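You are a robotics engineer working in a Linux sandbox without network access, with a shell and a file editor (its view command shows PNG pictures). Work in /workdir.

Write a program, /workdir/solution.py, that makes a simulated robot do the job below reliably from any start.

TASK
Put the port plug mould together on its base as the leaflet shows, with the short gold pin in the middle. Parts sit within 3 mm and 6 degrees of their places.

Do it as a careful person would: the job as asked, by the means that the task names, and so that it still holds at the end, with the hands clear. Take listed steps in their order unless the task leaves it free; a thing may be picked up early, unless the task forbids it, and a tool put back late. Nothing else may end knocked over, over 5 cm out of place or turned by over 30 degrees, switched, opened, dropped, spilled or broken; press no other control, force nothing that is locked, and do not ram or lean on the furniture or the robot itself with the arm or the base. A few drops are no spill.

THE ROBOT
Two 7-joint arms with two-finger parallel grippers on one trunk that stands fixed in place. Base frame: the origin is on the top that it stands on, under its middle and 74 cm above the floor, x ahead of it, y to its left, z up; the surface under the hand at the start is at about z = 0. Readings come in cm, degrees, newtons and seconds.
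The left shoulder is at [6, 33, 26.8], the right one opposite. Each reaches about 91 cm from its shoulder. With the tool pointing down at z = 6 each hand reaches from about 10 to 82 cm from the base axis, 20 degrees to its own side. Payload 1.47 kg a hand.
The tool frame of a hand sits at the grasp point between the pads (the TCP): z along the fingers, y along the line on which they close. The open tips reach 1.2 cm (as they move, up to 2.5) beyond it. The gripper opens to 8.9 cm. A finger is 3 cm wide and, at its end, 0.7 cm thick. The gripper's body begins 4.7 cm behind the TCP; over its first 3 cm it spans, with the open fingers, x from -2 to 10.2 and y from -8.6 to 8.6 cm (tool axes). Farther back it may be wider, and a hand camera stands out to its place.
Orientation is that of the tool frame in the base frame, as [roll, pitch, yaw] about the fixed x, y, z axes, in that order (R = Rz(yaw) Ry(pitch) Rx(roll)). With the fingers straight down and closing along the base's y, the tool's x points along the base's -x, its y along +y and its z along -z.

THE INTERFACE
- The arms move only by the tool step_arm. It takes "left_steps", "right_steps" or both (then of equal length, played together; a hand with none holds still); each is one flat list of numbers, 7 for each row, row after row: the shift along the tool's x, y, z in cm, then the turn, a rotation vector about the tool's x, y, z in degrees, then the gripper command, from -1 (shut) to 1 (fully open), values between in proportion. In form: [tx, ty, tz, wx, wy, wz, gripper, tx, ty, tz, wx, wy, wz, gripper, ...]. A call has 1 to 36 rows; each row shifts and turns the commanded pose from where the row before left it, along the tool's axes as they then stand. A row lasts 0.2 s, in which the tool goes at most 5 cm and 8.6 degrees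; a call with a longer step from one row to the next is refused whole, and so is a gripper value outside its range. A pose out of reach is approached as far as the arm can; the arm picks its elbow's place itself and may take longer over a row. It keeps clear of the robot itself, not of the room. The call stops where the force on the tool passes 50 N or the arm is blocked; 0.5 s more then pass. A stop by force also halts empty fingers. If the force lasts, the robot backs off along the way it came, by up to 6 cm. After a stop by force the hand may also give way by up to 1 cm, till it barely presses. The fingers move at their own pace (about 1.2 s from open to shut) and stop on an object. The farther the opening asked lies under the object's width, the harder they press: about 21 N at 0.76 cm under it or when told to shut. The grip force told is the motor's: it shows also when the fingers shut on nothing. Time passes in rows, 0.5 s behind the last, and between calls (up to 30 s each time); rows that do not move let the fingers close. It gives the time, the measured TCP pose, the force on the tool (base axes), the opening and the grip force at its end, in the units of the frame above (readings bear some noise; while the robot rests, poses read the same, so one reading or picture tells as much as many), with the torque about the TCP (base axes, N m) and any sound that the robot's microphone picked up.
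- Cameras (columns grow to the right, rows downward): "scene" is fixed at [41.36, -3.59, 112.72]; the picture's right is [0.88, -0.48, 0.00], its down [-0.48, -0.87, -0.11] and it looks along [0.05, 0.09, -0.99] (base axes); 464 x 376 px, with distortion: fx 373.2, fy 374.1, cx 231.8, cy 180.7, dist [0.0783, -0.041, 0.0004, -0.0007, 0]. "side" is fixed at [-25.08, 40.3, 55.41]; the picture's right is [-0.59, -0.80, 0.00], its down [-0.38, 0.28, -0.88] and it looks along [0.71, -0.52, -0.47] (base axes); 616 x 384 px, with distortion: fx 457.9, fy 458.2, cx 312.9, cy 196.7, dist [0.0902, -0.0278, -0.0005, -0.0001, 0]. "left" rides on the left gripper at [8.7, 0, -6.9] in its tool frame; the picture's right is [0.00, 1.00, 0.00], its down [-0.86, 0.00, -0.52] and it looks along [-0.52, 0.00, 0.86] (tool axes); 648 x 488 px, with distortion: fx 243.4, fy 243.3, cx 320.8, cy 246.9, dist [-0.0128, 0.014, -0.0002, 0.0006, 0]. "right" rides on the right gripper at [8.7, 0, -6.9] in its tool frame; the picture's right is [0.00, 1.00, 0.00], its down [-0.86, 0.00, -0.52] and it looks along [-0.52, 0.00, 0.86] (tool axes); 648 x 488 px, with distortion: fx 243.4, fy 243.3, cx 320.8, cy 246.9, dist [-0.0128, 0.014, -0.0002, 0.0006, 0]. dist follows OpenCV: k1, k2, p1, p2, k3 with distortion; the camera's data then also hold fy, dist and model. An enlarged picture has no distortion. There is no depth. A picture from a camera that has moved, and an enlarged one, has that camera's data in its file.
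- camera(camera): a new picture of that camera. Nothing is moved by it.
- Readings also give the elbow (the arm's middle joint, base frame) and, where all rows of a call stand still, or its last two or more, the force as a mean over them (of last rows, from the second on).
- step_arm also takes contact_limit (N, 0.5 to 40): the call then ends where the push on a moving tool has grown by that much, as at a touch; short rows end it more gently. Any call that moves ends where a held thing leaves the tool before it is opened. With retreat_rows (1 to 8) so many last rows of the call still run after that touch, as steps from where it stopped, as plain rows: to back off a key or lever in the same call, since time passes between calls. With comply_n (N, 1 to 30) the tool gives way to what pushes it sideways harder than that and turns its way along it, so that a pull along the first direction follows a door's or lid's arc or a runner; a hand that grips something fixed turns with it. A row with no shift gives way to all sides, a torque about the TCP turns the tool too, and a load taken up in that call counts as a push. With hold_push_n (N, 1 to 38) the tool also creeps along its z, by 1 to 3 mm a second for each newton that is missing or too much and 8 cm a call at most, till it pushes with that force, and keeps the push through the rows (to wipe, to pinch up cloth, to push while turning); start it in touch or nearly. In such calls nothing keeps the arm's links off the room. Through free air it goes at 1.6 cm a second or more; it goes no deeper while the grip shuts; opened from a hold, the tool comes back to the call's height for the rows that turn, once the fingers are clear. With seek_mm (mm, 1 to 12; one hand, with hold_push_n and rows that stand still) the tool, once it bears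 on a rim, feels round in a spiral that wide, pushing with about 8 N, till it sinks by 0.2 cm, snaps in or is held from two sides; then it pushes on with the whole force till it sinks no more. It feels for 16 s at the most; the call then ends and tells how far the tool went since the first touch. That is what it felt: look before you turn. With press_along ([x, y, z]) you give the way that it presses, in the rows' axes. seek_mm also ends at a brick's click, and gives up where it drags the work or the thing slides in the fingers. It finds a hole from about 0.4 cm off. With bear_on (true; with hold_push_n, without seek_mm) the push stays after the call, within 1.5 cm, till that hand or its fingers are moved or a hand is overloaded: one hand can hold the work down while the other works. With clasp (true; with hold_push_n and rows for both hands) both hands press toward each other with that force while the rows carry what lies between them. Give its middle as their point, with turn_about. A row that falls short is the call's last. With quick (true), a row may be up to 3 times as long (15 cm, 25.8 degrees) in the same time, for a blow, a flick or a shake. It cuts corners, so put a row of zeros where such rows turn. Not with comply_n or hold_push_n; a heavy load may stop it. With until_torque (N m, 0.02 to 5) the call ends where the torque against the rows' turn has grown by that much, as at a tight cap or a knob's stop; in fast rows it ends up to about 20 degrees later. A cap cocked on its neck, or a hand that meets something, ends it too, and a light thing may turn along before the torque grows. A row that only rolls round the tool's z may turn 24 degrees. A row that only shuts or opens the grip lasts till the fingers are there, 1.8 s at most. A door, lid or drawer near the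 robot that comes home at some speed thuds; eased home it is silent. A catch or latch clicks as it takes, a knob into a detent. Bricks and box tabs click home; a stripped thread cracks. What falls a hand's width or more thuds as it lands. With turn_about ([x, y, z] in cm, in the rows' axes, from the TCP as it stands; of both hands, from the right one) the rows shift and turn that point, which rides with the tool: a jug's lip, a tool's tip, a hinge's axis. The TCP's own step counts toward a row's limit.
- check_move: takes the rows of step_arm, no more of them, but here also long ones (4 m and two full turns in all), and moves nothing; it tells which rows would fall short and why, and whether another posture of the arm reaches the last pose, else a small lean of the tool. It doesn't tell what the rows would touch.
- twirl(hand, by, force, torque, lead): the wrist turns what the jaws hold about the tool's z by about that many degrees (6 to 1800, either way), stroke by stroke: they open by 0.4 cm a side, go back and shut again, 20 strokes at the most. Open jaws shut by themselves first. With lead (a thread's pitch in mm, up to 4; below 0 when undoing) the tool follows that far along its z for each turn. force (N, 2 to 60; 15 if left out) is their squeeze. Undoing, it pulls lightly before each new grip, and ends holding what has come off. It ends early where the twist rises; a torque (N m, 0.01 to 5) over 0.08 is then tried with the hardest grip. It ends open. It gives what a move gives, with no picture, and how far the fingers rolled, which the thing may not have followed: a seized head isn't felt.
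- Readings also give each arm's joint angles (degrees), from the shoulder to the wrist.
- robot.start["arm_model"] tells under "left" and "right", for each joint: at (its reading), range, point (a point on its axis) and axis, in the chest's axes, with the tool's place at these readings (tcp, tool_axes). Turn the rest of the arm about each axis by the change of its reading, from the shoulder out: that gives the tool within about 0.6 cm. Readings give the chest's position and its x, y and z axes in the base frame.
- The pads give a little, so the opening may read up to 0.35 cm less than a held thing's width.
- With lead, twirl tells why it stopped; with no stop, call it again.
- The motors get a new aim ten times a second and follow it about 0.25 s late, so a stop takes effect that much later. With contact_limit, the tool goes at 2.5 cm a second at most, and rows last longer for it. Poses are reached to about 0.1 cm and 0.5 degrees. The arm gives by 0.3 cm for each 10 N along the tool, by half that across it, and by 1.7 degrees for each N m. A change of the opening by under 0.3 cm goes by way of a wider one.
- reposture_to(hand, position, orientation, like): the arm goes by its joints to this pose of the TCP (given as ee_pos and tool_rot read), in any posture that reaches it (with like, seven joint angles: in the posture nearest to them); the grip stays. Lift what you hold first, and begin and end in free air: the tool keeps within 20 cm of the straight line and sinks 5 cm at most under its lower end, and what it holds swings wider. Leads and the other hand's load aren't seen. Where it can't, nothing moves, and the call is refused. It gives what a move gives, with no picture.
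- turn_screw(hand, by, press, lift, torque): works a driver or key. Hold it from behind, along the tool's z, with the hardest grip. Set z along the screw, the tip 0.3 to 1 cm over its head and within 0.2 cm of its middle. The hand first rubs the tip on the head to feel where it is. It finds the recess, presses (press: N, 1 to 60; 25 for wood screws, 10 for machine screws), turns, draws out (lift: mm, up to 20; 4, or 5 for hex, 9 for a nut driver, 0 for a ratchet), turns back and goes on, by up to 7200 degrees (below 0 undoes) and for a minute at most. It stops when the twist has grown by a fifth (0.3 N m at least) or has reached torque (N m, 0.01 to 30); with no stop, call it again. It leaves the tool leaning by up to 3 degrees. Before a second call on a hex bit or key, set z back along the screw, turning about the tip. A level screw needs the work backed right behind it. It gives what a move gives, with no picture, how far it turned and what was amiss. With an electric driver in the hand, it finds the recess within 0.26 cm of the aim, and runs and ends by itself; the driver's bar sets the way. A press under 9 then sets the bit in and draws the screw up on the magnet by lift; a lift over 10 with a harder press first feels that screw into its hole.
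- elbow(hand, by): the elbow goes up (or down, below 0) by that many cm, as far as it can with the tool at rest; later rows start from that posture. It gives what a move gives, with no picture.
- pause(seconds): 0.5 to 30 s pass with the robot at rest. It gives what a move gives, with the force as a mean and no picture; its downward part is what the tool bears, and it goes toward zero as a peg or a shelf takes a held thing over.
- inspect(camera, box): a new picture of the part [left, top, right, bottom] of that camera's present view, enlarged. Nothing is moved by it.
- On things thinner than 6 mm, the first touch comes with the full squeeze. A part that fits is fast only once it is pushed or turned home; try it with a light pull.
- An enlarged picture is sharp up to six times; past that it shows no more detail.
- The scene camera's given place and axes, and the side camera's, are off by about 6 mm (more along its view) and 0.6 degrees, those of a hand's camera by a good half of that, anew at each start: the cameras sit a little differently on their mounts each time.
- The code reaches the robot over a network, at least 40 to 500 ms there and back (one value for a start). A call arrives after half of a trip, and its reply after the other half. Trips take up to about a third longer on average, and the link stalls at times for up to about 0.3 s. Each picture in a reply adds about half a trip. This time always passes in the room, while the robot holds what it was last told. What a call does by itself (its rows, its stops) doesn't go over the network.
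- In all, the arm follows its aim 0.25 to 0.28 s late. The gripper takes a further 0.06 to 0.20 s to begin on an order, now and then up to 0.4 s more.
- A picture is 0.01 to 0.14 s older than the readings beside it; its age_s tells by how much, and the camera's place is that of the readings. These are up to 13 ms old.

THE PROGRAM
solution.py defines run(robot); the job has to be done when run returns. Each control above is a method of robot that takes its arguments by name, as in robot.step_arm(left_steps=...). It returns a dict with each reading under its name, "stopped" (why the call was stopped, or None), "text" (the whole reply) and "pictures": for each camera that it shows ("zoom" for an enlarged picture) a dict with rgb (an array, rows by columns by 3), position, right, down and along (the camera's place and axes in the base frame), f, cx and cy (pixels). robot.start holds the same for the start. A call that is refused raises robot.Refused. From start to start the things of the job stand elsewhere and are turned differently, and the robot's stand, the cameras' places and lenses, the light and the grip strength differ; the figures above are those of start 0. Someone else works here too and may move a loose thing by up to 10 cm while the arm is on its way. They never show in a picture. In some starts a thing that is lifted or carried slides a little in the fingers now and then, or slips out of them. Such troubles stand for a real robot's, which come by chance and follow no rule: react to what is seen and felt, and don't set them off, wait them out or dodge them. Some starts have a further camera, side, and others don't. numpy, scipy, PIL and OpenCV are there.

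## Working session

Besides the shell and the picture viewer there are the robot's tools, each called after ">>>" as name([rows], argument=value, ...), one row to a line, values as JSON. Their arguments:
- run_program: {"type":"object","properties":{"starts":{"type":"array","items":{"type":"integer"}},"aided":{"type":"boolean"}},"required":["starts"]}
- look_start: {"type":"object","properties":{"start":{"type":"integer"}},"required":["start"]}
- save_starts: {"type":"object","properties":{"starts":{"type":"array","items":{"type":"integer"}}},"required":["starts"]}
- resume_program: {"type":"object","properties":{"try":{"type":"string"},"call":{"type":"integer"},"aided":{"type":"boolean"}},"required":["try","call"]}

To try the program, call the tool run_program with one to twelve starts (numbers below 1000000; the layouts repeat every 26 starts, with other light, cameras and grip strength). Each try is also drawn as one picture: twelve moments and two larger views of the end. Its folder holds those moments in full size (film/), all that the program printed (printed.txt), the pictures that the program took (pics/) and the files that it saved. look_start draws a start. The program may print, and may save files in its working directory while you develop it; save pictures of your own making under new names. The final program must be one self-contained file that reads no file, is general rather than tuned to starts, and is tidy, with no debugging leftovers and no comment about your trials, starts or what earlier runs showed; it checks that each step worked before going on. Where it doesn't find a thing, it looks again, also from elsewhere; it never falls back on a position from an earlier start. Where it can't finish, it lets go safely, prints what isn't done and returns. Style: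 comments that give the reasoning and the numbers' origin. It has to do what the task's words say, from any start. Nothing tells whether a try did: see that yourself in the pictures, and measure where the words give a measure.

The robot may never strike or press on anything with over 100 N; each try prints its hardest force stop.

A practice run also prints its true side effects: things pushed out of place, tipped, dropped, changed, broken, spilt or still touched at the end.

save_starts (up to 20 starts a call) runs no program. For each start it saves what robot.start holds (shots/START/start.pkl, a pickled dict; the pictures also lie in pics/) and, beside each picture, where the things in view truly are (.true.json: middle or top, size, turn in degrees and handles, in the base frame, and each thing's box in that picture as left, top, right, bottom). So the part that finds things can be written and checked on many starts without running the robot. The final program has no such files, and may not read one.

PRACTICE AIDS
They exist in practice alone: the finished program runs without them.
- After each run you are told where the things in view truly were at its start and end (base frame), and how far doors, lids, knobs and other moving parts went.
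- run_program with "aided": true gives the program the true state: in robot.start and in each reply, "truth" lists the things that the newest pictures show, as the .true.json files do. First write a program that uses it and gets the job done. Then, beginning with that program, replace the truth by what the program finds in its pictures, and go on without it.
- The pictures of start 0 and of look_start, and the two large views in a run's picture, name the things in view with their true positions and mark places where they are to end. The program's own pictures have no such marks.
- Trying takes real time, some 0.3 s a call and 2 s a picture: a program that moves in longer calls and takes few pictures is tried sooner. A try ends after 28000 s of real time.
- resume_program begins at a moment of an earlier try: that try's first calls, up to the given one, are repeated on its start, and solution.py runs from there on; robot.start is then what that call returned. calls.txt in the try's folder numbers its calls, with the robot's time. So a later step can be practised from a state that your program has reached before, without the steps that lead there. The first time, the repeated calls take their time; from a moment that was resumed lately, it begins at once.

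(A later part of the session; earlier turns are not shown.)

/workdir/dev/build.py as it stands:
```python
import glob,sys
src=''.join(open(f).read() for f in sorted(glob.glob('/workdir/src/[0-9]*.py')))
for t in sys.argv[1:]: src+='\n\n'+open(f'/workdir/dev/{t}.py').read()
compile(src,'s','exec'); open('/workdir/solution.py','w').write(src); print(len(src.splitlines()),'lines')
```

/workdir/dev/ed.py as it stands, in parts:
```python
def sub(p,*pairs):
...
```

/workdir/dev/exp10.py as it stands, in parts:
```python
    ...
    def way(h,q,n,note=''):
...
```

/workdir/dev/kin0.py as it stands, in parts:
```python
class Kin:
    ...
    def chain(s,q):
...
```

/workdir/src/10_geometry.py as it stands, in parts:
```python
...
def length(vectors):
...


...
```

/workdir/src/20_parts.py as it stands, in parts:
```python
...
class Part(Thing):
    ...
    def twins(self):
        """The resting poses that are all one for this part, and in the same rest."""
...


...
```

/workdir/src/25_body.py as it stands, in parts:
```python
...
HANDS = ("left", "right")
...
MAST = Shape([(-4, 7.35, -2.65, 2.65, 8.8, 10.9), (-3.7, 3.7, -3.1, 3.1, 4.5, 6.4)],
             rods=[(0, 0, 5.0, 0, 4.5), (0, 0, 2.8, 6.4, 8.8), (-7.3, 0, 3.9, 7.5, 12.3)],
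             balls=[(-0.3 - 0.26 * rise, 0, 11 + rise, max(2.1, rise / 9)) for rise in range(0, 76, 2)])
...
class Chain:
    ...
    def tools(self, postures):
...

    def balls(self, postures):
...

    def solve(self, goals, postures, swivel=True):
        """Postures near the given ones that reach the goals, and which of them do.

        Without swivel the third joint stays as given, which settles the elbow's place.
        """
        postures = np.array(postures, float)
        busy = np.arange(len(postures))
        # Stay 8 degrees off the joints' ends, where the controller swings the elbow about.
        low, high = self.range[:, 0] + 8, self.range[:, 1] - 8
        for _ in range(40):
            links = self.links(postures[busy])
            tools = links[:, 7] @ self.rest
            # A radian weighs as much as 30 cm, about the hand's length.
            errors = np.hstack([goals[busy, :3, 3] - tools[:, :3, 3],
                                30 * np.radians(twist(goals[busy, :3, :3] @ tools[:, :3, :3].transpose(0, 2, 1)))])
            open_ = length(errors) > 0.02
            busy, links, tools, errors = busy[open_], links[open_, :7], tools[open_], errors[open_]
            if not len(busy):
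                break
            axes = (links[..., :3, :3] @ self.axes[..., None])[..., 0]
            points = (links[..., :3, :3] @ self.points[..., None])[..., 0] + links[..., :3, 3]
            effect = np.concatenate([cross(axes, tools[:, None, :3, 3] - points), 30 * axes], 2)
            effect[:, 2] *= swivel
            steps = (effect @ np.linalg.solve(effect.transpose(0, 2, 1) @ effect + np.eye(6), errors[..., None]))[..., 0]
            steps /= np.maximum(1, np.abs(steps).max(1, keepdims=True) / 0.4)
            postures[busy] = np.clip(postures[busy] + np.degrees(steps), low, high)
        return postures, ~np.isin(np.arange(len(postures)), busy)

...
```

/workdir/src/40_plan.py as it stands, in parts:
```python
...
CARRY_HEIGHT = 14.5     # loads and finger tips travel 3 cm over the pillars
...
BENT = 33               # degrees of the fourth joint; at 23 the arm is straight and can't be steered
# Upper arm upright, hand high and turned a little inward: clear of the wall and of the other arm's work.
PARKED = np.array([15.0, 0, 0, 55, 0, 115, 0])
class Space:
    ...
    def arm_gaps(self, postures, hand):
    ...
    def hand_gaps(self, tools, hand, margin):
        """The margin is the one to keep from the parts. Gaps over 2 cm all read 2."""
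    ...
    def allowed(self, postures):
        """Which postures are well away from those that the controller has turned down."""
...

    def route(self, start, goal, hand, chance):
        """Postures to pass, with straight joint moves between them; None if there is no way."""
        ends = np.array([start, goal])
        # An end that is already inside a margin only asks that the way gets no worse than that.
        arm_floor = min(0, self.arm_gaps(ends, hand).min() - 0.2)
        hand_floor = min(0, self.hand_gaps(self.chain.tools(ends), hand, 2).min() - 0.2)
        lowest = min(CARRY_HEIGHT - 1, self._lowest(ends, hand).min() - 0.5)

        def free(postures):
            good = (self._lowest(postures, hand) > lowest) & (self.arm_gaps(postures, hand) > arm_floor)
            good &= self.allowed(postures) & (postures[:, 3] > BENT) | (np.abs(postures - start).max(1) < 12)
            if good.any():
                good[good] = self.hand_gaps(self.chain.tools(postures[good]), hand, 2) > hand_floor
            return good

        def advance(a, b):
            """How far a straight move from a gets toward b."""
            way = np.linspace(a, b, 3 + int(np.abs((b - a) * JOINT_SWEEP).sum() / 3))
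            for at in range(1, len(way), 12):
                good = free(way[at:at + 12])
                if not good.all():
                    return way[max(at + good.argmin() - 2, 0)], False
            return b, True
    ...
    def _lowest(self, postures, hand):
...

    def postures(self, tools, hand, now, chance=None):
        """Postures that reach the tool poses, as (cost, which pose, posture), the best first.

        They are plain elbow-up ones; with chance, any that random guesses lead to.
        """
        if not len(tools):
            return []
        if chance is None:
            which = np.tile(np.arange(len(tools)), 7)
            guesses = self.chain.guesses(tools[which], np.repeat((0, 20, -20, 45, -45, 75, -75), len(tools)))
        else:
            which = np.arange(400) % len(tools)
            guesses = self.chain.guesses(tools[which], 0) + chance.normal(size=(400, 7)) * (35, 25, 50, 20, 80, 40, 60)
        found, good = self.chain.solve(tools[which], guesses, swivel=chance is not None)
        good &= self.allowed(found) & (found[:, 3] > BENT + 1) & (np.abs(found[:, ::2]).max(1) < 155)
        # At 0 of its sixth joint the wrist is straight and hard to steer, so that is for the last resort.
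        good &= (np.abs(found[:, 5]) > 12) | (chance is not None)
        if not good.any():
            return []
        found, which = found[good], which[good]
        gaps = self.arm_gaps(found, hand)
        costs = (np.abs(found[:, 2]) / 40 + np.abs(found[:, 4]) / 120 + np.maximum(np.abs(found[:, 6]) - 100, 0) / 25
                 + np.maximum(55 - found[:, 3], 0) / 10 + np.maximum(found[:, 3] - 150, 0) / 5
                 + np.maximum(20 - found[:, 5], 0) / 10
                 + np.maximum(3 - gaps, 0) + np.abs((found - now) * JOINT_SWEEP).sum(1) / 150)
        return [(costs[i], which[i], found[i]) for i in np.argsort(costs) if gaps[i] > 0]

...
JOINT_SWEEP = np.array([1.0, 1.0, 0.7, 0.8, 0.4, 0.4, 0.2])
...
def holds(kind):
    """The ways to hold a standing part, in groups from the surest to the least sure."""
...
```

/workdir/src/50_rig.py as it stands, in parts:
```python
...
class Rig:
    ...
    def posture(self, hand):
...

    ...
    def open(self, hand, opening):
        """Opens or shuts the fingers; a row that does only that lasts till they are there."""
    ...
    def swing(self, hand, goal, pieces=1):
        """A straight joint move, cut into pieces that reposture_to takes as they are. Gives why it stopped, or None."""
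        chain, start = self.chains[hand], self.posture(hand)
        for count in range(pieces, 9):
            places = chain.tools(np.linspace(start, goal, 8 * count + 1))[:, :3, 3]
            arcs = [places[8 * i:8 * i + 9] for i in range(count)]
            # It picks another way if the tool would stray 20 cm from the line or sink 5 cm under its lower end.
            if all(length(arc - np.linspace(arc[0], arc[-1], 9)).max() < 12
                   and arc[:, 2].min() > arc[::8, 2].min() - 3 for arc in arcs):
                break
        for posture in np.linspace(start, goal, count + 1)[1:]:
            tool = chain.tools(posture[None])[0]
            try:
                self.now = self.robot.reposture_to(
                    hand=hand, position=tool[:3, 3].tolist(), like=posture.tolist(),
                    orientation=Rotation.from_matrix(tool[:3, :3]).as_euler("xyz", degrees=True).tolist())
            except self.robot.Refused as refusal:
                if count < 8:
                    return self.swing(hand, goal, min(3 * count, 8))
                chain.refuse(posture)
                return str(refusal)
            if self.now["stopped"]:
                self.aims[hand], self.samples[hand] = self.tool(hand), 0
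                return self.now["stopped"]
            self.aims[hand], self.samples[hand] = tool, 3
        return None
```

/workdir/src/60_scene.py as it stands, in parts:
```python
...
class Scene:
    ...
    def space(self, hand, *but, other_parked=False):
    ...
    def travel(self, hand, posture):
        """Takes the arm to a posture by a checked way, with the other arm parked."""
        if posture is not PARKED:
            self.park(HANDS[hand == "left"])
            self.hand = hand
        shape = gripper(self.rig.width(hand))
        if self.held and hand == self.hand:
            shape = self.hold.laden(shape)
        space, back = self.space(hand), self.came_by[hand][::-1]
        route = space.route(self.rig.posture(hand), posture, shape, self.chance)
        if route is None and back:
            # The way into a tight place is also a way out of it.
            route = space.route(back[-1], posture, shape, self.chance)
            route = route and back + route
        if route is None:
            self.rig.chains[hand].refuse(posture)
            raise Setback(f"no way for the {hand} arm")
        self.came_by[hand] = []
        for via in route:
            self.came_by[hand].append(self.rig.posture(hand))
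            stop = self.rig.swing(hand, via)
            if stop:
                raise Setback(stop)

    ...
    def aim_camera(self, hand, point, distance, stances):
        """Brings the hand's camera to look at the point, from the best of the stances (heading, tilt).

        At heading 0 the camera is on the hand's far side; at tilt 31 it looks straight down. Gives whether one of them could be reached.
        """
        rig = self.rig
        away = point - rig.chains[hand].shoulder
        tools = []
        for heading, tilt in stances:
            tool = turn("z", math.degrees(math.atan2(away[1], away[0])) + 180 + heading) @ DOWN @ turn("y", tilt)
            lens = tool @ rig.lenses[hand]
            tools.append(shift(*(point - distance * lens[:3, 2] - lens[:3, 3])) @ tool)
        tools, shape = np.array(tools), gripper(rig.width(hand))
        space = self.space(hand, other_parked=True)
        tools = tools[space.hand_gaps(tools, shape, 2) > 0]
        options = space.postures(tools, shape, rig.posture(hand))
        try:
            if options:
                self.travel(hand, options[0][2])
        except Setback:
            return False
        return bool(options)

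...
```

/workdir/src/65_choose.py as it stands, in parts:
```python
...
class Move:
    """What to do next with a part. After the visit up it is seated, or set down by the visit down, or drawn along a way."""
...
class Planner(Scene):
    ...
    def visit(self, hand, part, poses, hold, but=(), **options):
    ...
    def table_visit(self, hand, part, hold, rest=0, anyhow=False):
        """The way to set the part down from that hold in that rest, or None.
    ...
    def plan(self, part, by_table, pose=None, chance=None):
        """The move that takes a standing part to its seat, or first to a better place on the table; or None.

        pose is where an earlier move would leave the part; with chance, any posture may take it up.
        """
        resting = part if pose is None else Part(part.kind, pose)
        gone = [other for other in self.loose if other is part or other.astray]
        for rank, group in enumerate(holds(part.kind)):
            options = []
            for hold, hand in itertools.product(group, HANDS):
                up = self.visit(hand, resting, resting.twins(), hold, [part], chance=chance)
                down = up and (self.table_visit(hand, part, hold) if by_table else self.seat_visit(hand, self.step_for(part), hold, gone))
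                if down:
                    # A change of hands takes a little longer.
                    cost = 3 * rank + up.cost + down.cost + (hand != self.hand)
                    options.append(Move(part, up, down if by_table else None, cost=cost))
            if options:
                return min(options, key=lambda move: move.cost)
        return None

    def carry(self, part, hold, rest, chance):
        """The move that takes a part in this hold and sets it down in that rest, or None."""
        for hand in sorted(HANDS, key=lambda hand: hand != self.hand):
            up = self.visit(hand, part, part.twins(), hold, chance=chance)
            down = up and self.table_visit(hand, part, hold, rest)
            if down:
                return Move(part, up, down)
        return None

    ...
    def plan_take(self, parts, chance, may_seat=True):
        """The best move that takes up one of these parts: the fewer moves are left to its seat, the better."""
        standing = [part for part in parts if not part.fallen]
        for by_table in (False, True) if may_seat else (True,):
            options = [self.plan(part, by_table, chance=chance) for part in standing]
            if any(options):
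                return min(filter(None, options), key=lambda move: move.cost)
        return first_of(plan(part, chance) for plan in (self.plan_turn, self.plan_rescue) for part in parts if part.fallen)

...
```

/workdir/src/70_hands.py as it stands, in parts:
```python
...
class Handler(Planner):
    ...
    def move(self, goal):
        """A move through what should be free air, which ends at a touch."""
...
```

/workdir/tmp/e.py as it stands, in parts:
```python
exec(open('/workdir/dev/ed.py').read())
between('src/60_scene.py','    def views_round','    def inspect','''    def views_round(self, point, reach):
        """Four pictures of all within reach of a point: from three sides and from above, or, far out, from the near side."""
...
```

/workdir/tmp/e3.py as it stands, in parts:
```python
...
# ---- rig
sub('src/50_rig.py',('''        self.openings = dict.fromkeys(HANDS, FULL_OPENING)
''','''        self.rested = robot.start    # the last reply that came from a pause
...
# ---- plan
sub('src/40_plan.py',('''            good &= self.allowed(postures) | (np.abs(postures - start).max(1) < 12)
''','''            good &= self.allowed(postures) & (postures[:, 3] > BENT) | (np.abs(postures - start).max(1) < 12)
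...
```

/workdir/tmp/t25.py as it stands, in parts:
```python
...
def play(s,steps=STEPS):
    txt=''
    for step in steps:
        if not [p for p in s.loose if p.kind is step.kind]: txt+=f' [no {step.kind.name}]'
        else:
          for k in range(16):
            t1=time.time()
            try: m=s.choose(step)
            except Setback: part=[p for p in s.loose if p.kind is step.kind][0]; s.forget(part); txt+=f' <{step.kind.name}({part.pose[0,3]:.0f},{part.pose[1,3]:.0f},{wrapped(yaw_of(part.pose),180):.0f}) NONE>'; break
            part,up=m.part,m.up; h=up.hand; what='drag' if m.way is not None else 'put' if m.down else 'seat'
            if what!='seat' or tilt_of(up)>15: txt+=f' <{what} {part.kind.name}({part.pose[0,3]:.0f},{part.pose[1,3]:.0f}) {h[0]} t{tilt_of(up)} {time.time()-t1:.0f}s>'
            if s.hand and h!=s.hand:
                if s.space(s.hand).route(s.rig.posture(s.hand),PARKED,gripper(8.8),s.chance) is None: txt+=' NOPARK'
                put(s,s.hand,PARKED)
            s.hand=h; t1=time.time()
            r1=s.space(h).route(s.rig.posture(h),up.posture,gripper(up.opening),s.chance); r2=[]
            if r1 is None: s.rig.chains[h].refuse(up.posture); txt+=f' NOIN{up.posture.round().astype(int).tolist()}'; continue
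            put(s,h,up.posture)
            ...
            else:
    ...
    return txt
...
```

```bash
cd /workdir; export OMP_NUM_THREADS=1; python3 - <<'E'
exec(open('/workdir/dev/ed.py').read())
sub('src/25_body.py',
("""    def solve(self, goals, postures, swivel=True):
""","""    def from_above(self, points):
        \"\"\"Places round the shoulder's axis as complex numbers, whose angles count as the first joint's do.\"\"\"
        offsets = points - self.shoulder
        return offsets[..., 0] + 1j * self.side * offsets[..., 1]

    def overhead(self, postures):
        \"\"\"Which postures have the wrist near the shoulder's axis or behind it. There the controller holds the elbow loosely.\"\"\"
        wrists = self.from_above(self.balls(postures)[:, self.link_of == 6][:, 0]) * np.exp(-1j * np.radians(postures[:, 0]))
        return (wrists.real < 15) & (np.abs(wrists.imag) < 25)

    def behind_mast(self, postures):
        \"\"\"From which postures the arm would sweep through the mast if it just swung to the front.\"\"\"
        points = np.hstack([self.balls(postures), self.tools(postures)[:, None, :3, 3]])
        mast = MAST.balls[np.abs(points[..., 2:] - MAST.balls[:, 2]).argmin(-1), :3]
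        points, mast = self.from_above(points), self.from_above(mast)
        return ((np.angle(points) > np.angle(mast)) & (np.abs(points) > np.abs(mast) - 8)).any(1)

    def solve(self, goals, postures, swivel=True):
"""))
sub('src/40_plan.py',
("""        # An end that is already inside a margin only asks that the way gets no worse than that.
        arm_floor = min(0, self.arm_gaps(ends, hand).min() - 0.2)
        hand_floor = min(0, self.hand_gaps(self.chain.tools(ends), hand, 2).min() - 0.2)
        lowest = min(CARRY_HEIGHT - 1, self._lowest(ends, hand).min() - 0.5)

        def free(postures):
            good = (self._lowest(postures, hand) > lowest) & (self.arm_gaps(postures, hand) > arm_floor)
            good &= self.allowed(postures) & (postures[:, 3] > BENT) | (np.abs(postures - start).max(1) < 12)
            if good.any():
                good[good] = self.hand_gaps(self.chain.tools(postures[good]), hand, 2) > hand_floor
            return good
""","""        end_gaps = np.array([self.arm_gaps(ends, hand), self.hand_gaps(self.chain.tools(ends), hand, 2)])
        lowest = min(CARRY_HEIGHT - 1, self._lowest(ends, hand).min() - 0.5)

        def free(postures):
            # From an end that is inside a margin, the way must get out of it by 1 cm for each 15 degrees.
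            away = np.abs(postures[:, None] - ends).max(2)
            arm_floor, hand_floor = np.minimum((end_gaps[:, None] - 0.2 + away / 15).min(2), 0)
            good = (self._lowest(postures, hand) > lowest) & (self.arm_gaps(postures, hand) > arm_floor)
            good &= self.allowed(postures) & (postures[:, 3] > BENT) | (away[:, 0] < 12)
            if good.any():
                good[good] = self.hand_gaps(self.chain.tools(postures[good]), hand, 2) > hand_floor[good]
            return good
"""),
("""                 + np.maximum(20 - found[:, 5], 0) / 10
""","""                 + np.maximum(20 - found[:, 5], 0) / 10 + 3 * self.chain.overhead(found) + DETOUR * self.chain.behind_mast(found)
"""),
("# Upper arm upright,","DETOUR = 100            # the cost of a way round the mast, over which a part is carried high: more than all else\n# Upper arm upright,"))
sub('src/65_choose.py',
("""        for rank, group in enumerate(holds(part.kind)):
            options = []
""","""        options = []
        for rank, group in enumerate(holds(part.kind)):
"""),
("""            if options:
                return min(options, key=lambda move: move.cost)
        return None
""","""            if any(move.cost < DETOUR for move in options):
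                break
        return min(options, key=lambda move: move.cost, default=None)
"""),
("""        standing = [part for part in parts if not part.fallen]
        for by_table in (False, True) if may_seat else (True,):
            options = [self.plan(part, by_table, chance=chance) for part in standing]
            if any(options):
                return min(filter(None, options), key=lambda move: move.cost)
""","""        options = []
        for by_table in (False, True) if may_seat else (True,):
            if not any(move.cost < DETOUR for move in options):
                options += filter(None, [self.plan(part, by_table, chance=chance) for part in parts if not part.fallen])
        if options:
            # Setting a part down on the way is worth it only if that saves a detour.
            return min(options, key=lambda move: move.cost + DETOUR / 2 * bool(move.down))
"""),
("""        for hand in sorted(HANDS, key=lambda hand: hand != self.hand):
            up = self.visit(hand, part, part.twins(), hold, chance=chance)
            down = up and self.table_visit(hand, part, hold, rest)
            if down:
                return Move(part, up, down)
""","""        ups = filter(None, (self.visit(hand, part, part.twins(), hold, chance=chance) for hand in HANDS))
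        for up in sorted(ups, key=lambda up: up.cost + 3 * (up.hand != self.hand)):
            down = self.table_visit(up.hand, part, hold, rest)
            if down:
                return Move(part, up, down)
"""))
sub('src/60_scene.py',
("""            self.came_by[hand].append(self.rig.posture(hand))
            stop = self.rig.swing(hand, via)
""","""            way = np.linspace(self.rig.posture(hand), via, 20)
            self.came_by[hand].append(way[0])
            # In one long move the elbow may stray by 3 cm, or the controller pick another posture; in short ones they don't.
            ticklish = space.chain.overhead(way).any() or space.arm_gaps(way, shape).min() < 2
            stop = self.rig.swing(hand, via, 1 + ticklish * int((np.abs(via - way[0]) * JOINT_SWEEP).max() / 15))
"""))
sub('src/50_rig.py',
("for count in range(pieces, 9):","for count in range(pieces, pieces + 8):"),
("""            self.aims[hand], self.samples[hand] = tool, 3
""","""            self.aims[hand], self.samples[hand] = tool, 3
            if length(np.subtract(*chain.balls(np.array([posture, self.posture(hand)]))))[chain.link_of > 2].max() > 5:
                return f"the {hand} arm has taken another posture"
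"""))
E
(python3 tmp/t25.py 16 17 9 23 0 1 2 3 4 5 6 7 8 & python3 tmp/t25.py 10 11 12 13 14 15 18 19 20 21 22 24 25; wait) | sort -n | cut -c1-330
```

```text
0  <put cover plate(69,-4) l t15 5s> <drag ejector plate(85,-7) r t45 3s> <put ejector plate(75,-5) r t30 1s> 20
1  <drag ejector plate(3,-16) l t25 7s> <drag ejector plate(7,-11) l t25 7s> <put retainer plate(4,14) r t30 3s> 24
2  <seat spring(83,-9) r t32 0s> <put sprue bush(73,-6) r t15 3s> 9
3  <drag cavity plate(89,11) l t45 3s> 9
4  <drag ejector plate(0,21) r t52 16s> <drag cavity plate(5,-16) l t25 2s> <seat locating ring(86,10) l t45 0s> 23
5  <put sprue bush(8,-19) l t30 4s> 10
6  <drag ejector plate(87,6) l t45 3s> <put ejector plate(84,1) r t45 0s> <put core plate(73,-0) l t15 5s> <drag retainer plate(86,-18) r t25 3s> <put sprue bush(14,-26) r t30 3s> 21
7  <put retainer plate(14,4) l t45 1s> route retainer plate 3 3 1s <seat spring(85,-2) r t32 0s> 9
8  <drag retainer plate(4,18) l t25 7s> <seat spring(82,7) l t32 1s> <seat locating ring(83,13) l t30 0s> 14
9  <put ejector plate(80,1) l t30 1s> <seat spring(7,3) l t32 1s> <put spacer block(12,-20) l t15 2s> <drag locating ring(4,-21) l t60 17s> 41
10  <put retainer plate(82,7) l t30 1s> 9
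11  <drag ejector plate(81,1) l t45 3s> <put ejector plate(75,1) r t30 1s> <seat spacer block(9,17) r t30 1s> 18
12  <drag retainer plate(88,-20) r t45 4s> <put retainer plate(83,-17) r t45 0s> <seat spring(33,-34) l t22 1s> route spring 3 3 0s 15
13  <put cover plate(69,2) l t0 5s> <drag retainer plate(88,-7) r t45 3s> <put retainer plate(79,-5) r t45 0s> 15
14  <put ejector plate(5,-13) l t30 3s> <seat locating ring(82,7) l t30 0s> 8
15  <put cover plate(72,2) l t15 5s> <drag retainer plate(89,-9) r t60 3s> <put retainer plate(78,-0) l t45 0s> 16
16  <put spacer block(8,-22) r t30 6s> 17
17  <drag ejector plate(83,8) l t25 2s> <put ejector plate(79,12) l t30 1s> <seat spring(-5,-18) r t32 7s> 23
18  <put core insert(6,-4) l t22 6s> 16
19  <put retainer plate(84,7) l t45 0s> <seat cover plate(84,-5) r t45 0s> 7
20  <seat spacer block(11,-20) l t30 1s> 7
21  <seat spring(86,7) l t32 0s> <seat locating ring(81,-1) l t30 0s> 7
22  <drag retainer plate(87,-4) r t45 3s> <put retainer plate(81,-3) l t45 0s> 11
23  <put retainer plate(86,-8) r t45 0s> route spring 3 3 1s 11
24  <seat spring(-8,6) l t32 8s> route spring 2 3 3s 19
25  <put ejector plate(80,6) l t30 1s> <put retainer plate(85,-19) r t60 0s> 8
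```

```bash
cd /workdir; export OMP_NUM_THREADS=1; sed -i "s/if what!='seat' or tilt_of(up)>15: txt+=f' <{what} {part.kind.name}({part.pose\[0,3\]:.0f},{part.pose\[1,3\]:.0f}) {h\[0\]} t{tilt_of(up)} /if what!='seat' or tilt_of(up)>15 or up.cost>50 or part.pose[0,3]<3: txt+=f' <{what} {part.kind.name}({part.pose[0,3]:.0f},{part.pose[1,3]:.0f}) {h[0]} t{tilt_of(up)} c{up.cost:.0f} {up.posture.round().astype(int).tolist()} /" tmp/t25.py; (python3 tmp/t25.py 16 23 4 & python3 tmp/t25.py 17 24 1; wait) | sort -n | cut -c1-600
```

```text
1  <drag ejector plate(3,-16) l t25 c4 [76, -1, -16, 130, 30, 55, -108] 7s> <drag ejector plate(7,-11) l t25 c3 [86, -8, -4, 140, 34, 39, -83] 7s> <put retainer plate(4,14) r t30 c2 [82, 1, -6, 129, 38, 55, 69] 3s> 25
4  <drag ejector plate(0,21) r t52 c5 [67, 20, -6, 109, 46, 86, -138] 23s> <seat ejector plate(2,11) r t0 c5 [54, -7, 14, 134, 2, 52, -29] 0s> <drag cavity plate(5,-16) l t25 c4 [80, -15, -9, 145, 30, 49, -99] 2s> <seat locating ring(86,10) l t45 c3 [31, 59, -29, 59, 61, 30, -48] 0s> 30
16  <put spacer block(8,-22) r t30 c7 [90, -46, 0, 158, -5, 97, -9] 7s> <seat spacer block(-6,-9) r t0 c109 [102, -54, -15, 162, -13, 72, -151] 5s> 21
17  <drag ejector plate(83,8) l t25 c4 [17, 52, 0, 58, 2, 45, -4] 3s> <put ejector plate(79,12) l t30 c2 [8, 62, -1, 37, 31, 74, 101] 1s> <seat spring(-5,-18) r t32 c7 [90, -23, -6, 149, 16, 81, 30] 7s> 25
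23  <put retainer plate(86,-8) r t45 c4 [46, 67, -53, 60, 72, 31, -29] 0s> <seat spring(1,-10) l t0 c4 [-24, 49, 106, 131, -49, 74, -7] 1s> route spring 3 3 1s 14
24  <seat spring(-8,6) l t32 c102 [145, -12, 8, 140, -25, 73, -43] 9s> route spring 2 3 4s 24
```

```bash
cd /workdir; python3 dev/build.py debug; cp -r src src_bak10
```

```text
2682 lines
```

>>> run_program(starts=[2044,2045,2052,2053,2051,2037,2036,2032,2029,2040])

```text
start 2044: the program ran to its end; ended at 1012 s after 801 calls; force stops 0; side effects: none; picture: runs/029_start2044/film.png
truly, at the start (base frame, cm): ejector plate middle [71.0, 25.7, 0.6], turned -61.0 degrees; retainer plate middle [61.3, 49.0, 0.5], turned 82.0 degrees; core plate middle [54.7, 15.8, 0.9], turned -127.0 degrees; cavity plate middle [46.6, 37.3, 1.1], turned 159.0 degrees; cover plate middle [33.3, 28.5, 0.6], turned -162.0 degrees; sprue puller middle [31.1, -0.5, 5.4], turned -150.0 degrees; spacer block middle [8.1, -21.9, 2.3], turned -170.0 degrees; ejector pin middle [35.0, 1.7, 6.0], turned -150.0 degrees; return spring middle [28.4, -15.2, 1.2], turned 122.0 degrees; core insert middle [25.1, 5.3, 1.0], turned -116.0 degrees; spacer block middle [-6.3, -9.4, 2.3], turned -112.0 degrees; ejector pin middle [27.2, -2.8, 6.0], turned -150.0 degrees; return spring middle [21.6, 8.7, 1.2], turned 144.0 degrees; core insert middle [16.2, 5.1, 1.0], turned -158.0 degrees; sprue bush middle [43.4, 6.9, 2.3], turned 82.0 degrees; locating ring middle [20.4, -13.4, 0.6], turned 64.0 degrees
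truly, at the end (base frame, cm): ejector plate middle [34.6, 14.2, 2.2], turned -135.0 degrees; retainer plate middle [34.7, 14.1, 3.3], turned 45.0 degrees; core plate middle [34.6, 14.2, 7.1], turned -135.0 degrees; cavity plate middle [34.6, 14.1, 9.1], turned 45.0 degrees; cover plate middle [34.6, 14.2, 10.8], turned -135.0 degrees; sprue puller middle [34.7, 14.2, 5.2], turned -119.0 degrees; spacer block middle [39.1, 18.6, 3.9], turned -135.0 degrees; ejector pin middle [36.1, 15.6, 5.8], turned 32.0 degrees; return spring middle [37.3, 16.7, 5.0], turned 152.0 degrees; core insert middle [33.2, 12.7, 8.2], turned -148.0 degrees; spacer block middle [30.3, 9.8, 3.9], turned 45.0 degrees; ejector pin middle [33.2, 12.7, 5.8], turned -120.0 degrees; core insert middle [36.1, 15.7, 8.2], turned -173.0 degrees; sprue bush middle [34.6, 14.2, 10.3], turned 97.0 degrees; locating ring middle [34.7, 14.2, 12.0], turned 90.0 degrees
setback ejector plate the ejector plate is not where it was
setback cavity plate stopped in row 3 (left hand): the held thing left the tool; the commanded pose is now the measured o
setback cover plate stopped (right hand): the held thing left the tool; the commanded pose is now the measured one
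The mould is put together.

start 2045: the program ran to its end; ended at 1255 s after 798 calls; force stops 0; side effects: none; picture: runs/029_start2045/film.png
truly, at the start (base frame, cm): ejector plate middle [83.2, 8.5, 0.6], turned 100.0 degrees; retainer plate middle [69.8, 4.1, 0.5], turned 160.0 degrees; core plate middle [70.7, -24.5, 0.9], turned 109.0 degrees; cavity plate middle [48.5, 13.0, 1.1], turned 178.0 degrees; cover plate middle [53.5, 27.3, 0.6], turned 73.0 degrees; sprue puller middle [17.5, -11.5, 5.4], turned 180.0 degrees; spacer block middle [16.0, 18.6, 2.3], turned 59.0 degrees; ejector pin middle [22.0, -11.5, 6.0], turned 180.0 degrees; return spring middle [-5.1, -17.8, 1.2], turned -147.0 degrees; core insert middle [39.8, -9.2, 1.0], turned 10.0 degrees; spacer block middle [23.0, 9.4, 2.3], turned 3.0 degrees; ejector pin middle [13.0, -11.5, 6.0], turned 180.0 degrees; return spring middle [32.0, 9.4, 1.2], turned 113.0 degrees; core insert middle [17.4, -18.4, 1.0], turned 65.0 degrees; sprue bush middle [31.0, -11.4, 2.3], turned -17.0 degrees; locating ring middle [14.0, -4.3, 0.6], turned 162.0 degrees
truly, at the end (base frame, cm): ejector plate middle [39.5, 0.5, 2.2], turned 0.0 degrees; retainer plate middle [39.5, 0.5, 3.3], turned -180.0 degrees; core plate middle [39.5, 0.5, 7.1], turned 180.0 degrees; cavity plate middle [39.4, 0.5, 9.1], turned -180.0 degrees; cover plate middle [39.5, 0.5, 10.8], turned 0.0 degrees; sprue puller middle [39.5, 0.5, 5.2], turned -150.0 degrees; spacer block middle [33.4, 0.5, 3.9], turned 0.0 degrees; ejector pin middle [41.6, 0.5, 5.8], turned -150.0 degrees; return spring middle [35.7, 0.5, 5.0], turned 171.0 degrees; core insert middle [41.6, 0.5, 8.2], turned 54.0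 degrees; spacer block middle [45.8, 0.5, 3.9], turned 0.0 degrees; return spring middle [43.2, 0.4, 5.0], turned 143.0 degrees; core insert middle [37.5, 0.6, 8.2], turned 108.0 degrees; sprue bush middle [39.5, 0.5, 10.3], turned -2.0 degrees; locating ring middle [39.5, 0.4, 12.0], turned -167.0 degrees
The mould is put together.

start 2052: the program ran to its end; ended at 1838 s after 1117 calls; force stops 0; side effects: none; picture: runs/029_start2052/film.png
truly, at the start (base frame, cm): ejector plate middle [60.0, 48.3, 0.6], turned -113.0 degrees; retainer plate middle [71.2, 27.8, 0.5], turned -51.0 degrees; core plate middle [61.3, 17.3, 0.9], turned -140.0 degrees; cavity plate middle [41.9, 44.1, 1.1], turned 65.0 degrees; cover plate middle [51.5, 24.8, 0.6], turned 74.0 degrees; sprue puller middle [22.8, -4.2, 5.4], turned -135.0 degrees; spacer block middle [32.3, -17.4, 2.3], turned 4.0 degrees; ejector pin middle [26.0, -1.0, 6.0], turned -135.0 degrees; return spring middle [-7.8, 6.4, 1.2], turned 168.0 degrees; core insert middle [47.1, 7.7, 1.0], turned -16.0 degrees; spacer block middle [20.3, 3.2, 2.3], turned 14.0 degrees; ejector pin middle [19.7, -7.4, 6.0], turned -135.0 degrees; return spring middle [39.8, 5.1, 1.2], turned 4.0 degrees; core insert middle [40.2, -0.9, 1.0], turned 92.0 degrees; sprue bush middle [10.0, -2.5, 2.3], turned 32.0 degrees; locating ring middle [22.2, 19.7, 0.6], turned -99.0 degrees
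truly, at the end (base frame, cm): ejector plate middle [34.7, 14.2, 2.2], turned -135.0 degrees; retainer plate middle [34.7, 14.1, 3.3], turned 45.0 degrees; core plate middle [34.7, 14.1, 7.1], turned -135.0 degrees; cavity plate middle [34.7, 14.1, 9.1], turned 45.0 degrees; cover plate middle [34.7, 14.1, 10.8], turned 45.0 degrees; sprue puller middle [34.7, 14.1, 5.2], turned -105.0 degrees; spacer block middle [39.1, 18.5, 3.9], turned 45.0 degrees; return spring middle [32.0, 11.6, 5.0], turned 63.0 degrees; core insert middle [33.3, 12.7, 8.2], turned -27.0 degrees; spacer block middle [30.3, 9.8, 3.9], turned 45.0 degrees; ejector pin middle [33.3, 12.7, 5.8], turned -93.0 degrees; return spring middle [37.3, 16.7, 5.0], turned 4.0 degrees; sprue bush middle [34.7, 14.1, 10.3], turned 77.0 degrees; locating ring middle [34.7, 14.2, 12.0], turned -129.0 degrees
setback spacer block stopped (right hand): the held thing left the tool; the commanded pose is now the measured one
setback spacer block stopped in row 4 (right hand): the force on the tool changed by as much as was asked; the commanded 
setback spacer block stopped in row 7 (right hand): the held thing left the tool; the commanded pose is now the measured 
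setback spacer block stopped (right hand): the held thing left the tool; the commanded pose is now the measured one
setback core insert the core insert is not in the fingers
setback core insert stopped (left hand): the held thing left the tool; the commanded pose is now the measured one
The mould is put together.

start 2053: the program ran to its end; ended at 973 s after 822 calls; force stops 0; side effects: none; picture: runs/029_start2053/film.png
truly, at the start (base frame, cm): ejector plate middle [80.1, 6.2, 0.6], turned 5.0 degrees; retainer plate middle [84.6, -19.0, 0.5], turned 133.0 degrees; core plate middle [68.5, -12.5, 0.9], turned 150.0 degrees; cavity plate middle [75.8, 21.2, 1.1], turned -108.0 degrees; cover plate middle [46.1, -14.8, 0.6], turned -153.0 degrees; sprue puller middle [29.3, -3.6, 5.4], turned 149.0 degrees; spacer block middle [48.6, 14.4, 2.3], turned 26.0 degrees; ejector pin middle [33.2, -5.9, 6.0], turned 149.0 degrees; return spring middle [19.4, 11.8, 1.2], turned -30.0 degrees; core insert middle [65.8, 1.3, 1.0], turned 76.0 degrees; spacer block middle [10.9, -7.0, 2.3], turned -71.0 degrees; ejector pin middle [25.5, -1.3, 6.0], turned 149.0 degrees; return spring middle [21.5, 17.7, 1.2], turned 92.0 degrees; core insert middle [51.4, 7.8, 1.0], turned -102.0 degrees; sprue bush middle [22.7, -15.0, 2.3], turned -171.0 degrees; locating ring middle [31.7, 18.1, 0.6], turned 99.0 degrees
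truly, at the end (base frame, cm): ejector plate middle [49.5, 0.5, 2.2], turned 0.0 degrees; retainer plate middle [49.5, 0.5, 3.3], turned 180.0 degrees; core plate middle [49.5, 0.5, 7.1], turned -180.0 degrees; cavity plate middle [49.5, 0.5, 9.1], turned 0.0 degrees; cover plate middle [49.6, 0.5, 10.8], turned 180.0 degrees; sprue puller middle [49.6, 0.5, 5.2], turned 165.0 degrees; spacer block middle [55.8, 0.5, 3.9], turned 0.0 degrees; ejector pin middle [51.5, 0.5, 5.8], turned 165.0 degrees; return spring middle [45.8, 0.6, 5.0], turned -74.0 degrees; core insert middle [51.5, 0.5, 8.2], turned 92.0 degrees; spacer block middle [43.4, 0.5, 3.9], turned 0.0 degrees; ejector pin middle [47.5, 0.5, 5.8], turned 180.0 degrees; return spring middle [53.2, 0.5, 5.0], turned 76.0 degrees; core insert middle [47.5, 0.5, 8.2], turned 168.0 degrees; sprue bush middle [49.5, 0.4, 10.3], turned -141.0 degrees; locating ring middle [49.5, 0.4, 12.0], turned 69.0 degrees
setback cavity plate stopped in row 6 (left hand): the held thing left the tool; the commanded pose is now the measured o
The mould is put together.

start 2051: the program ran to its end; ended at 986 s after 780 calls; force stops 0; side effects: none; picture: runs/029_start2051/film.png
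truly, at the start (base frame, cm): ejector plate middle [67.0, 9.8, 0.6], turned 91.0 degrees; retainer plate middle [85.8, -7.8, 0.5], turned -165.0 degrees; core plate middle [62.7, -10.8, 0.9], turned 7.0 degrees; cavity plate middle [52.5, 24.0, 1.1], turned 136.0 degrees; cover plate middle [45.7, -12.3, 0.6], turned 66.0 degrees; sprue puller middle [24.7, -14.6, 5.4], turned 151.0 degrees; spacer block middle [11.8, 14.8, 2.3], turned -141.0 degrees; ejector pin middle [28.7, -16.8, 6.0], turned 151.0 degrees; return spring middle [1.4, -10.1, 1.2], turned 51.0 degrees; core insert middle [9.2, -11.3, 1.0], turned -29.0 degrees; spacer block middle [18.5, -0.2, 2.3], turned -132.0 degrees; ejector pin middle [20.8, -12.4, 6.0], turned 151.0 degrees; return spring middle [12.6, 21.8, 1.2], turned 134.0 degrees; core insert middle [8.8, -4.6, 1.0], turned 105.0 degrees; sprue bush middle [34.5, 11.3, 2.3], turned -57.0 degrees; locating ring middle [25.8, 14.6, 0.6], turned -75.0 degrees
truly, at the end (base frame, cm): ejector plate middle [39.5, 0.5, 2.2], turned 180.0 degrees; retainer plate middle [39.5, 0.5, 3.3], turned -180.0 degrees; core plate middle [39.5, 0.5, 7.1], turned 0.0 degrees; cavity plate middle [39.5, 0.5, 9.1], turned -180.0 degrees; cover plate middle [39.5, 0.5, 10.8], turned -180.0 degrees; sprue puller middle [39.5, 0.5, 5.2], turned 180.0 degrees; spacer block middle [33.3, 0.5, 3.9], turned -180.0 degrees; ejector pin middle [37.5, 0.5, 5.8], turned 180.0 degrees; return spring middle [43.2, 0.5, 5.0], turned 156.0 degrees; core insert middle [41.5, 0.5, 8.2], turned 61.0 degrees; spacer block middle [45.6, 0.5, 3.9], turned -180.0 degrees; ejector pin middle [41.5, 0.5, 5.8], turned -180.0 degrees; return spring middle [35.9, 0.5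, 5.0], turned 146.0 degrees; core insert middle [37.5, 0.5, 8.2], turned 166.0 degrees; sprue bush middle [39.5, 0.4, 10.3], turned -56.0 degrees; locating ring middle [39.5, 0.4, 12.0], turned -104.0 degrees
setback retainer plate the retainer plate is not where it was
The mould is put together.

start 2037: the program ran to its end; ended at 1099 s after 843 calls; force stops 0; side effects: none; picture: runs/029_start2037/film.png
truly, at the start (base frame, cm): ejector plate middle [79.7, 0.7, 0.6], turned 121.0 degrees; retainer plate middle [69.0, -13.2, 0.5], turned 90.0 degrees; core plate middle [38.9, -12.4, 0.9], turned -166.0 degrees; cavity plate middle [47.9, 14.2, 1.1], turned 11.0 degrees; cover plate middle [60.1, 1.4, 0.6], turned 17.0 degrees; sprue puller middle [21.2, -12.1, 5.4], turned 178.0 degrees; spacer block middle [18.3, 28.3, 2.3], turned 134.0 degrees; ejector pin middle [25.7, -12.3, 6.0], turned 178.0 degrees; return spring middle [7.4, 2.6, 1.2], turned -78.0 degrees; core insert middle [4.6, 13.1, 1.0], turned -53.0 degrees; spacer block middle [12.5, -19.7, 2.3], turned -42.0 degrees; ejector pin middle [16.7, -12.0, 6.0], turned 178.0 degrees; return spring middle [3.3, -6.8, 1.2], turned 22.0 degrees; core insert middle [22.2, -4.9, 1.0], turned -111.0 degrees; sprue bush middle [18.4, 0.6, 2.3], turned 46.0 degrees; locating ring middle [3.8, -20.8, 0.6], turned -2.0 degrees
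truly, at the end (base frame, cm): ejector plate middle [39.5, 0.5, 2.2], turned 0.0 degrees; retainer plate middle [39.5, 0.5, 3.3], turned 0.0 degrees; core plate middle [39.5, 0.5, 7.1], turned -180.0 degrees; cavity plate middle [39.4, 0.5, 9.1], turned 0.0 degrees; cover plate middle [39.5, 0.5, 10.8], turned 0.0 degrees; sprue puller middle [39.6, 0.5, 5.2], turned -150.0 degrees; spacer block middle [45.7, 0.6, 3.9], turned -180.0 degrees; ejector pin middle [41.6, 0.5, 5.8], turned -165.0 degrees; core insert middle [37.5, 0.5, 8.2], turned -23.0 degrees; spacer block middle [33.4, 0.5, 3.9], turned -180.0 degrees; ejector pin middle [37.6, 0.5, 5.8], turned -149.0 degrees; return spring middle [35.8, 0.5, 5.0], turned 79.0 degrees; core insert middle [41.5, 0.5, 8.2], turned -96.0 degrees; sprue bush middle [39.5, 0.5, 10.3], turned 15.0 degrees; locating ring middle [39.5, 0.4, 12.0], turned 15.0 degrees
The mould is put together.

start 2036: the program ran to its end; ended at 1222 s after 858 calls; force stops 0; side effects: none; picture: runs/029_start2036/film.png
truly, at the start (base frame, cm): ejector plate middle [18.7, -15.3, 0.6], turned -119.0 degrees; retainer plate middle [4.5, 18.5, 0.5], turned -114.0 degrees; core plate middle [27.1, 13.1, 0.9], turned -27.0 degrees; cavity plate middle [30.4, -23.9, 1.1], turned 105.0 degrees; cover plate middle [20.9, 0.9, 0.6], turned 1.0 degrees; sprue puller middle [63.2, -0.9, 5.4], turned 33.0 degrees; spacer block middle [77.8, -13.4, 2.3], turned -146.0 degrees; ejector pin middle [59.4, -3.4, 6.0], turned 33.0 degrees; return spring middle [82.2, 7.0, 1.2], turned -177.0 degrees; core insert middle [40.1, 9.5, 1.0], turned 2.0 degrees; spacer block middle [47.0, -13.5, 2.3], turned -85.0 degrees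; ejector pin middle [66.9, 1.5, 6.0], turned 33.0 degrees; return spring middle [57.3, 15.6, 1.2], turned 26.0 degrees; core insert middle [56.9, -18.4, 1.0], turned -67.0 degrees; sprue bush middle [61.4, 10.9, 2.3], turned 152.0 degrees; locating ring middle [83.4, 13.1, 0.6], turned 97.0 degrees
truly, at the end (base frame, cm): ejector plate middle [40.5, -0.5, 2.2], turned 0.0 degrees; retainer plate middle [40.5, -0.5, 3.3], turned -180.0 degrees; core plate middle [40.5, -0.5, 7.1], turned -180.0 degrees; cavity plate middle [40.4, -0.5, 9.1], turned -180.0 degrees; cover plate middle [40.4, -0.5, 10.8], turned 0.0 degrees; sprue puller middle [40.5, -0.5, 5.2], turned 15.0 degrees; spacer block middle [46.7, -0.5, 3.9], turned 180.0 degrees; ejector pin middle [38.5, -0.5, 5.8], turned 15.0 degrees; return spring middle [44.2, -0.5, 5.0], turned -124.0 degrees; core insert middle [38.5, -0.5, 8.2], turned -43.0 degrees; spacer block middle [34.4, -0.6, 3.9], turned 0.0 degrees; ejector pin middle [42.5, -0.5, 5.8], turned 15.0 degrees; core insert middle [42.5, -0.5, 8.2], turned -37.0 degrees; sprue bush middle [40.4, -0.5, 10.3], turned 137.0 degrees; locating ring middle [40.3, -0.6, 12.0], turned 97.0 degrees
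setback spring stopped (left hand): the held thing left the tool; the commanded pose is now the measured one
setback spacer block the spacer block is not where it was
setback core plate stopped in row 8 (right hand): the held thing left the tool; the commanded pose is now the measured 
setback cavity plate stopped (left hand): the held thing left the tool; the commanded pose is now the measured one
The mould is put together.

start 2032: the program ran to its end; ended at 1060 s after 885 calls; force stops 0; side effects: none; picture: runs/029_start2032/film.png
truly, at the start (base frame, cm): ejector plate middle [0.1, 21.0, 0.6], turned -84.0 degrees; retainer plate middle [10.4, 13.4, 0.5], turned -82.0 degrees; core plate middle [24.4, 11.1, 0.9], turned -172.0 degrees; cavity plate middle [4.9, -16.0, 1.1], turned -72.0 degrees; cover plate middle [16.7, 0.1, 0.6], turned -173.0 degrees; sprue puller middle [56.3, 13.7, 5.4], turned -19.0 degrees; spacer block middle [35.6, -13.8, 2.3], turned 151.0 degrees; ejector pin middle [52.0, 15.2, 6.0], turned -19.0 degrees; return spring middle [48.1, -12.0, 1.2], turned -129.0 degrees; core insert middle [42.7, -15.3, 1.0], turned 88.0 degrees; spacer block middle [74.2, 26.5, 2.3], turned 161.0 degrees; ejector pin middle [60.5, 12.3, 6.0], turned -19.0 degrees; return spring middle [75.9, -4.9, 1.2], turned -155.0 degrees; core insert middle [60.2, -21.1, 1.0], turned -106.0 degrees; sprue bush middle [48.1, -19.8, 2.3], turned 149.0 degrees; locating ring middle [86.5, 9.6, 0.6], turned 137.0 degrees
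truly, at the end (base frame, cm): ejector plate middle [40.5, -0.5, 2.2], turned 0.0 degrees; retainer plate middle [40.5, -0.5, 3.3], turned -180.0 degrees; core plate middle [40.6, -0.6, 7.1], turned -180.0 degrees; cavity plate middle [40.6, -0.5, 9.1], turned -180.0 degrees; cover plate middle [40.6, -0.5, 10.8], turned -180.0 degrees; sprue puller middle [40.5, -0.5, 5.2], turned -45.0 degrees; spacer block middle [46.8, -0.5, 3.9], turned -180.0 degrees; ejector pin middle [38.5, -0.5, 5.8], turned -45.0 degrees; return spring middle [36.9, -0.5, 5.0], turned -109.0 degrees; core insert middle [38.5, -0.6, 8.2], turned 104.0 degrees; spacer block middle [34.4, -0.5, 3.9], turned -180.0 degrees; ejector pin middle [42.5, -0.5, 5.8], turned -45.0 degrees; return spring middle [44.3, -0.5, 5.0], turned -171.0 degrees; core insert middle [42.6, -0.6, 8.2], turned -75.0 degrees; sprue bush middle [40.6, -0.4, 10.3], turned 179.0 degrees; locating ring middle [40.6, -0.4, 12.0], turned 77.0 degrees
setback spacer block the spacer block is not where it was
The mould is put together.

start 2029: the program ran to its end; ended at 1068 s after 782 calls; force stops 0; side effects: none; picture: runs/029_start2029/film.png
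truly, at the start (base frame, cm): ejector plate middle [3.1, -15.6, 0.6], turned -77.0 degrees; retainer plate middle [4.0, 13.5, 0.5], turned -16.0 degrees; core plate middle [25.0, 16.1, 0.9], turned 2.0 degrees; cavity plate middle [17.8, -12.1, 1.1], turned 132.0 degrees; cover plate middle [16.9, 3.3, 0.6], turned -11.0 degrees; sprue puller middle [66.8, 13.0, 5.4], turned -3.0 degrees; spacer block middle [64.3, 27.8, 2.3], turned -154.0 degrees; ejector pin middle [62.3, 13.2, 6.0], turned -3.0 degrees; return spring middle [71.8, -0.5, 1.2], turned 176.0 degrees; core insert middle [40.1, 10.3, 1.0], turned 38.0 degrees; spacer block middle [74.2, -12.6, 2.3], turned -179.0 degrees; ejector pin middle [71.3, 12.8, 6.0], turned -3.0 degrees; return spring middle [52.7, -6.1, 1.2], turned -15.0 degrees; core insert middle [39.3, -14.9, 1.0], turned 143.0 degrees; sprue bush middle [47.0, 16.5, 2.3], turned -84.0 degrees; locating ring middle [58.8, -12.7, 0.6], turned -28.0 degrees
truly, at the end (base frame, cm): ejector plate middle [40.5, -0.6, 2.2], turned 180.0 degrees; retainer plate middle [40.5, -0.5, 3.3], turned 0.0 degrees; core plate middle [40.6, -0.5, 7.1], turned 0.0 degrees; cavity plate middle [40.6, -0.6, 9.1], turned 180.0 degrees; cover plate middle [40.6, -0.5, 10.8], turned 0.0 degrees; sprue puller middle [40.5, -0.5, 5.2], turned 15.0 degrees; spacer block middle [46.8, -0.6, 3.9], turned -180.0 degrees; ejector pin middle [38.5, -0.6, 5.8], turned -30.0 degrees; return spring middle [44.3, -0.5, 5.0], turned 146.0 degrees; core insert middle [38.6, -0.5, 8.2], turned 22.0 degrees; spacer block middle [34.4, -0.4, 3.9], turned 180.0 degrees; ejector pin middle [42.5, -0.6, 5.8], turned -30.0 degrees; return spring middle [36.9, -0.5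, 5.0], turned 0.0 degrees; core insert middle [42.6, -0.5, 8.2], turned 159.0 degrees; sprue bush middle [40.5, -0.5, 10.3], turned -99.0 degrees; locating ring middle [40.6, -0.5, 12.0], turned -28.0 degrees
The mould is put together.

start 2040: the program ran to its end; ended at 1179 s after 911 calls; force stops 0; side effects: none; picture: runs/029_start2040/film.png
truly, at the start (base frame, cm): ejector plate middle [79.8, 24.4, 0.6], turned 47.0 degrees; retainer plate middle [88.0, -20.2, 0.5], turned -46.0 degrees; core plate middle [64.1, -15.6, 0.9], turned 169.0 degrees; cavity plate middle [56.5, 20.0, 1.1], turned -19.0 degrees; cover plate middle [71.3, 2.3, 0.6], turned -89.0 degrees; sprue puller middle [27.3, -8.6, 5.4], turned 172.0 degrees; spacer block middle [29.2, 13.1, 2.3], turned -111.0 degrees; ejector pin middle [31.8, -9.2, 6.0], turned 172.0 degrees; return spring middle [32.7, -34.0, 1.2], turned -149.0 degrees; core insert middle [29.1, 1.6, 1.0], turned 26.0 degrees; spacer block middle [4.9, 13.1, 2.3], turned 155.0 degrees; ejector pin middle [22.8, -8.0, 6.0], turned 172.0 degrees; return spring middle [22.9, 1.7, 1.2], turned -74.0 degrees; core insert middle [42.7, -17.3, 1.0], turned -28.0 degrees; sprue bush middle [27.9, -18.4, 2.3], turned -55.0 degrees; locating ring middle [50.4, -14.9, 0.6], turned -29.0 degrees
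truly, at the end (base frame, cm): ejector plate middle [49.5, 0.5, 2.2], turned -180.0 degrees; retainer plate middle [49.5, 0.6, 3.3], turned 0.0 degrees; core plate middle [49.5, 0.6, 7.1], turned -180.0 degrees; cavity plate middle [49.4, 0.6, 9.1], turned 0.0 degrees; cover plate middle [49.4, 0.5, 10.8], turned 0.0 degrees; sprue puller middle [49.5, 0.5, 5.2], turned -149.0 degrees; spacer block middle [55.7, 0.5, 3.9], turned -180.0 degrees; ejector pin middle [51.5, 0.5, 5.8], turned -168.0 degrees; return spring middle [45.8, 0.5, 5.0], turned 107.0 degrees; core insert middle [51.6, 0.6, 8.2], turned 15.0 degrees; spacer block middle [43.3, 0.5, 3.9], turned 0.0 degrees; ejector pin middle [47.5, 0.5, 5.8], turned -146.0 degrees; return spring middle [53.2, 0.6, 5.0], turned -110.0 degrees; core insert middle [47.6, 0.6, 8.2], turned 3.0 degrees; sprue bush middle [49.5, 0.6, 10.3], turned -10.0 degrees; locating ring middle [49.5, 0.6, 12.0], turned -14.0 degrees
setback spring stopped (left hand): the held thing left the tool; the commanded pose is now the measured one
The mould is put together.
```

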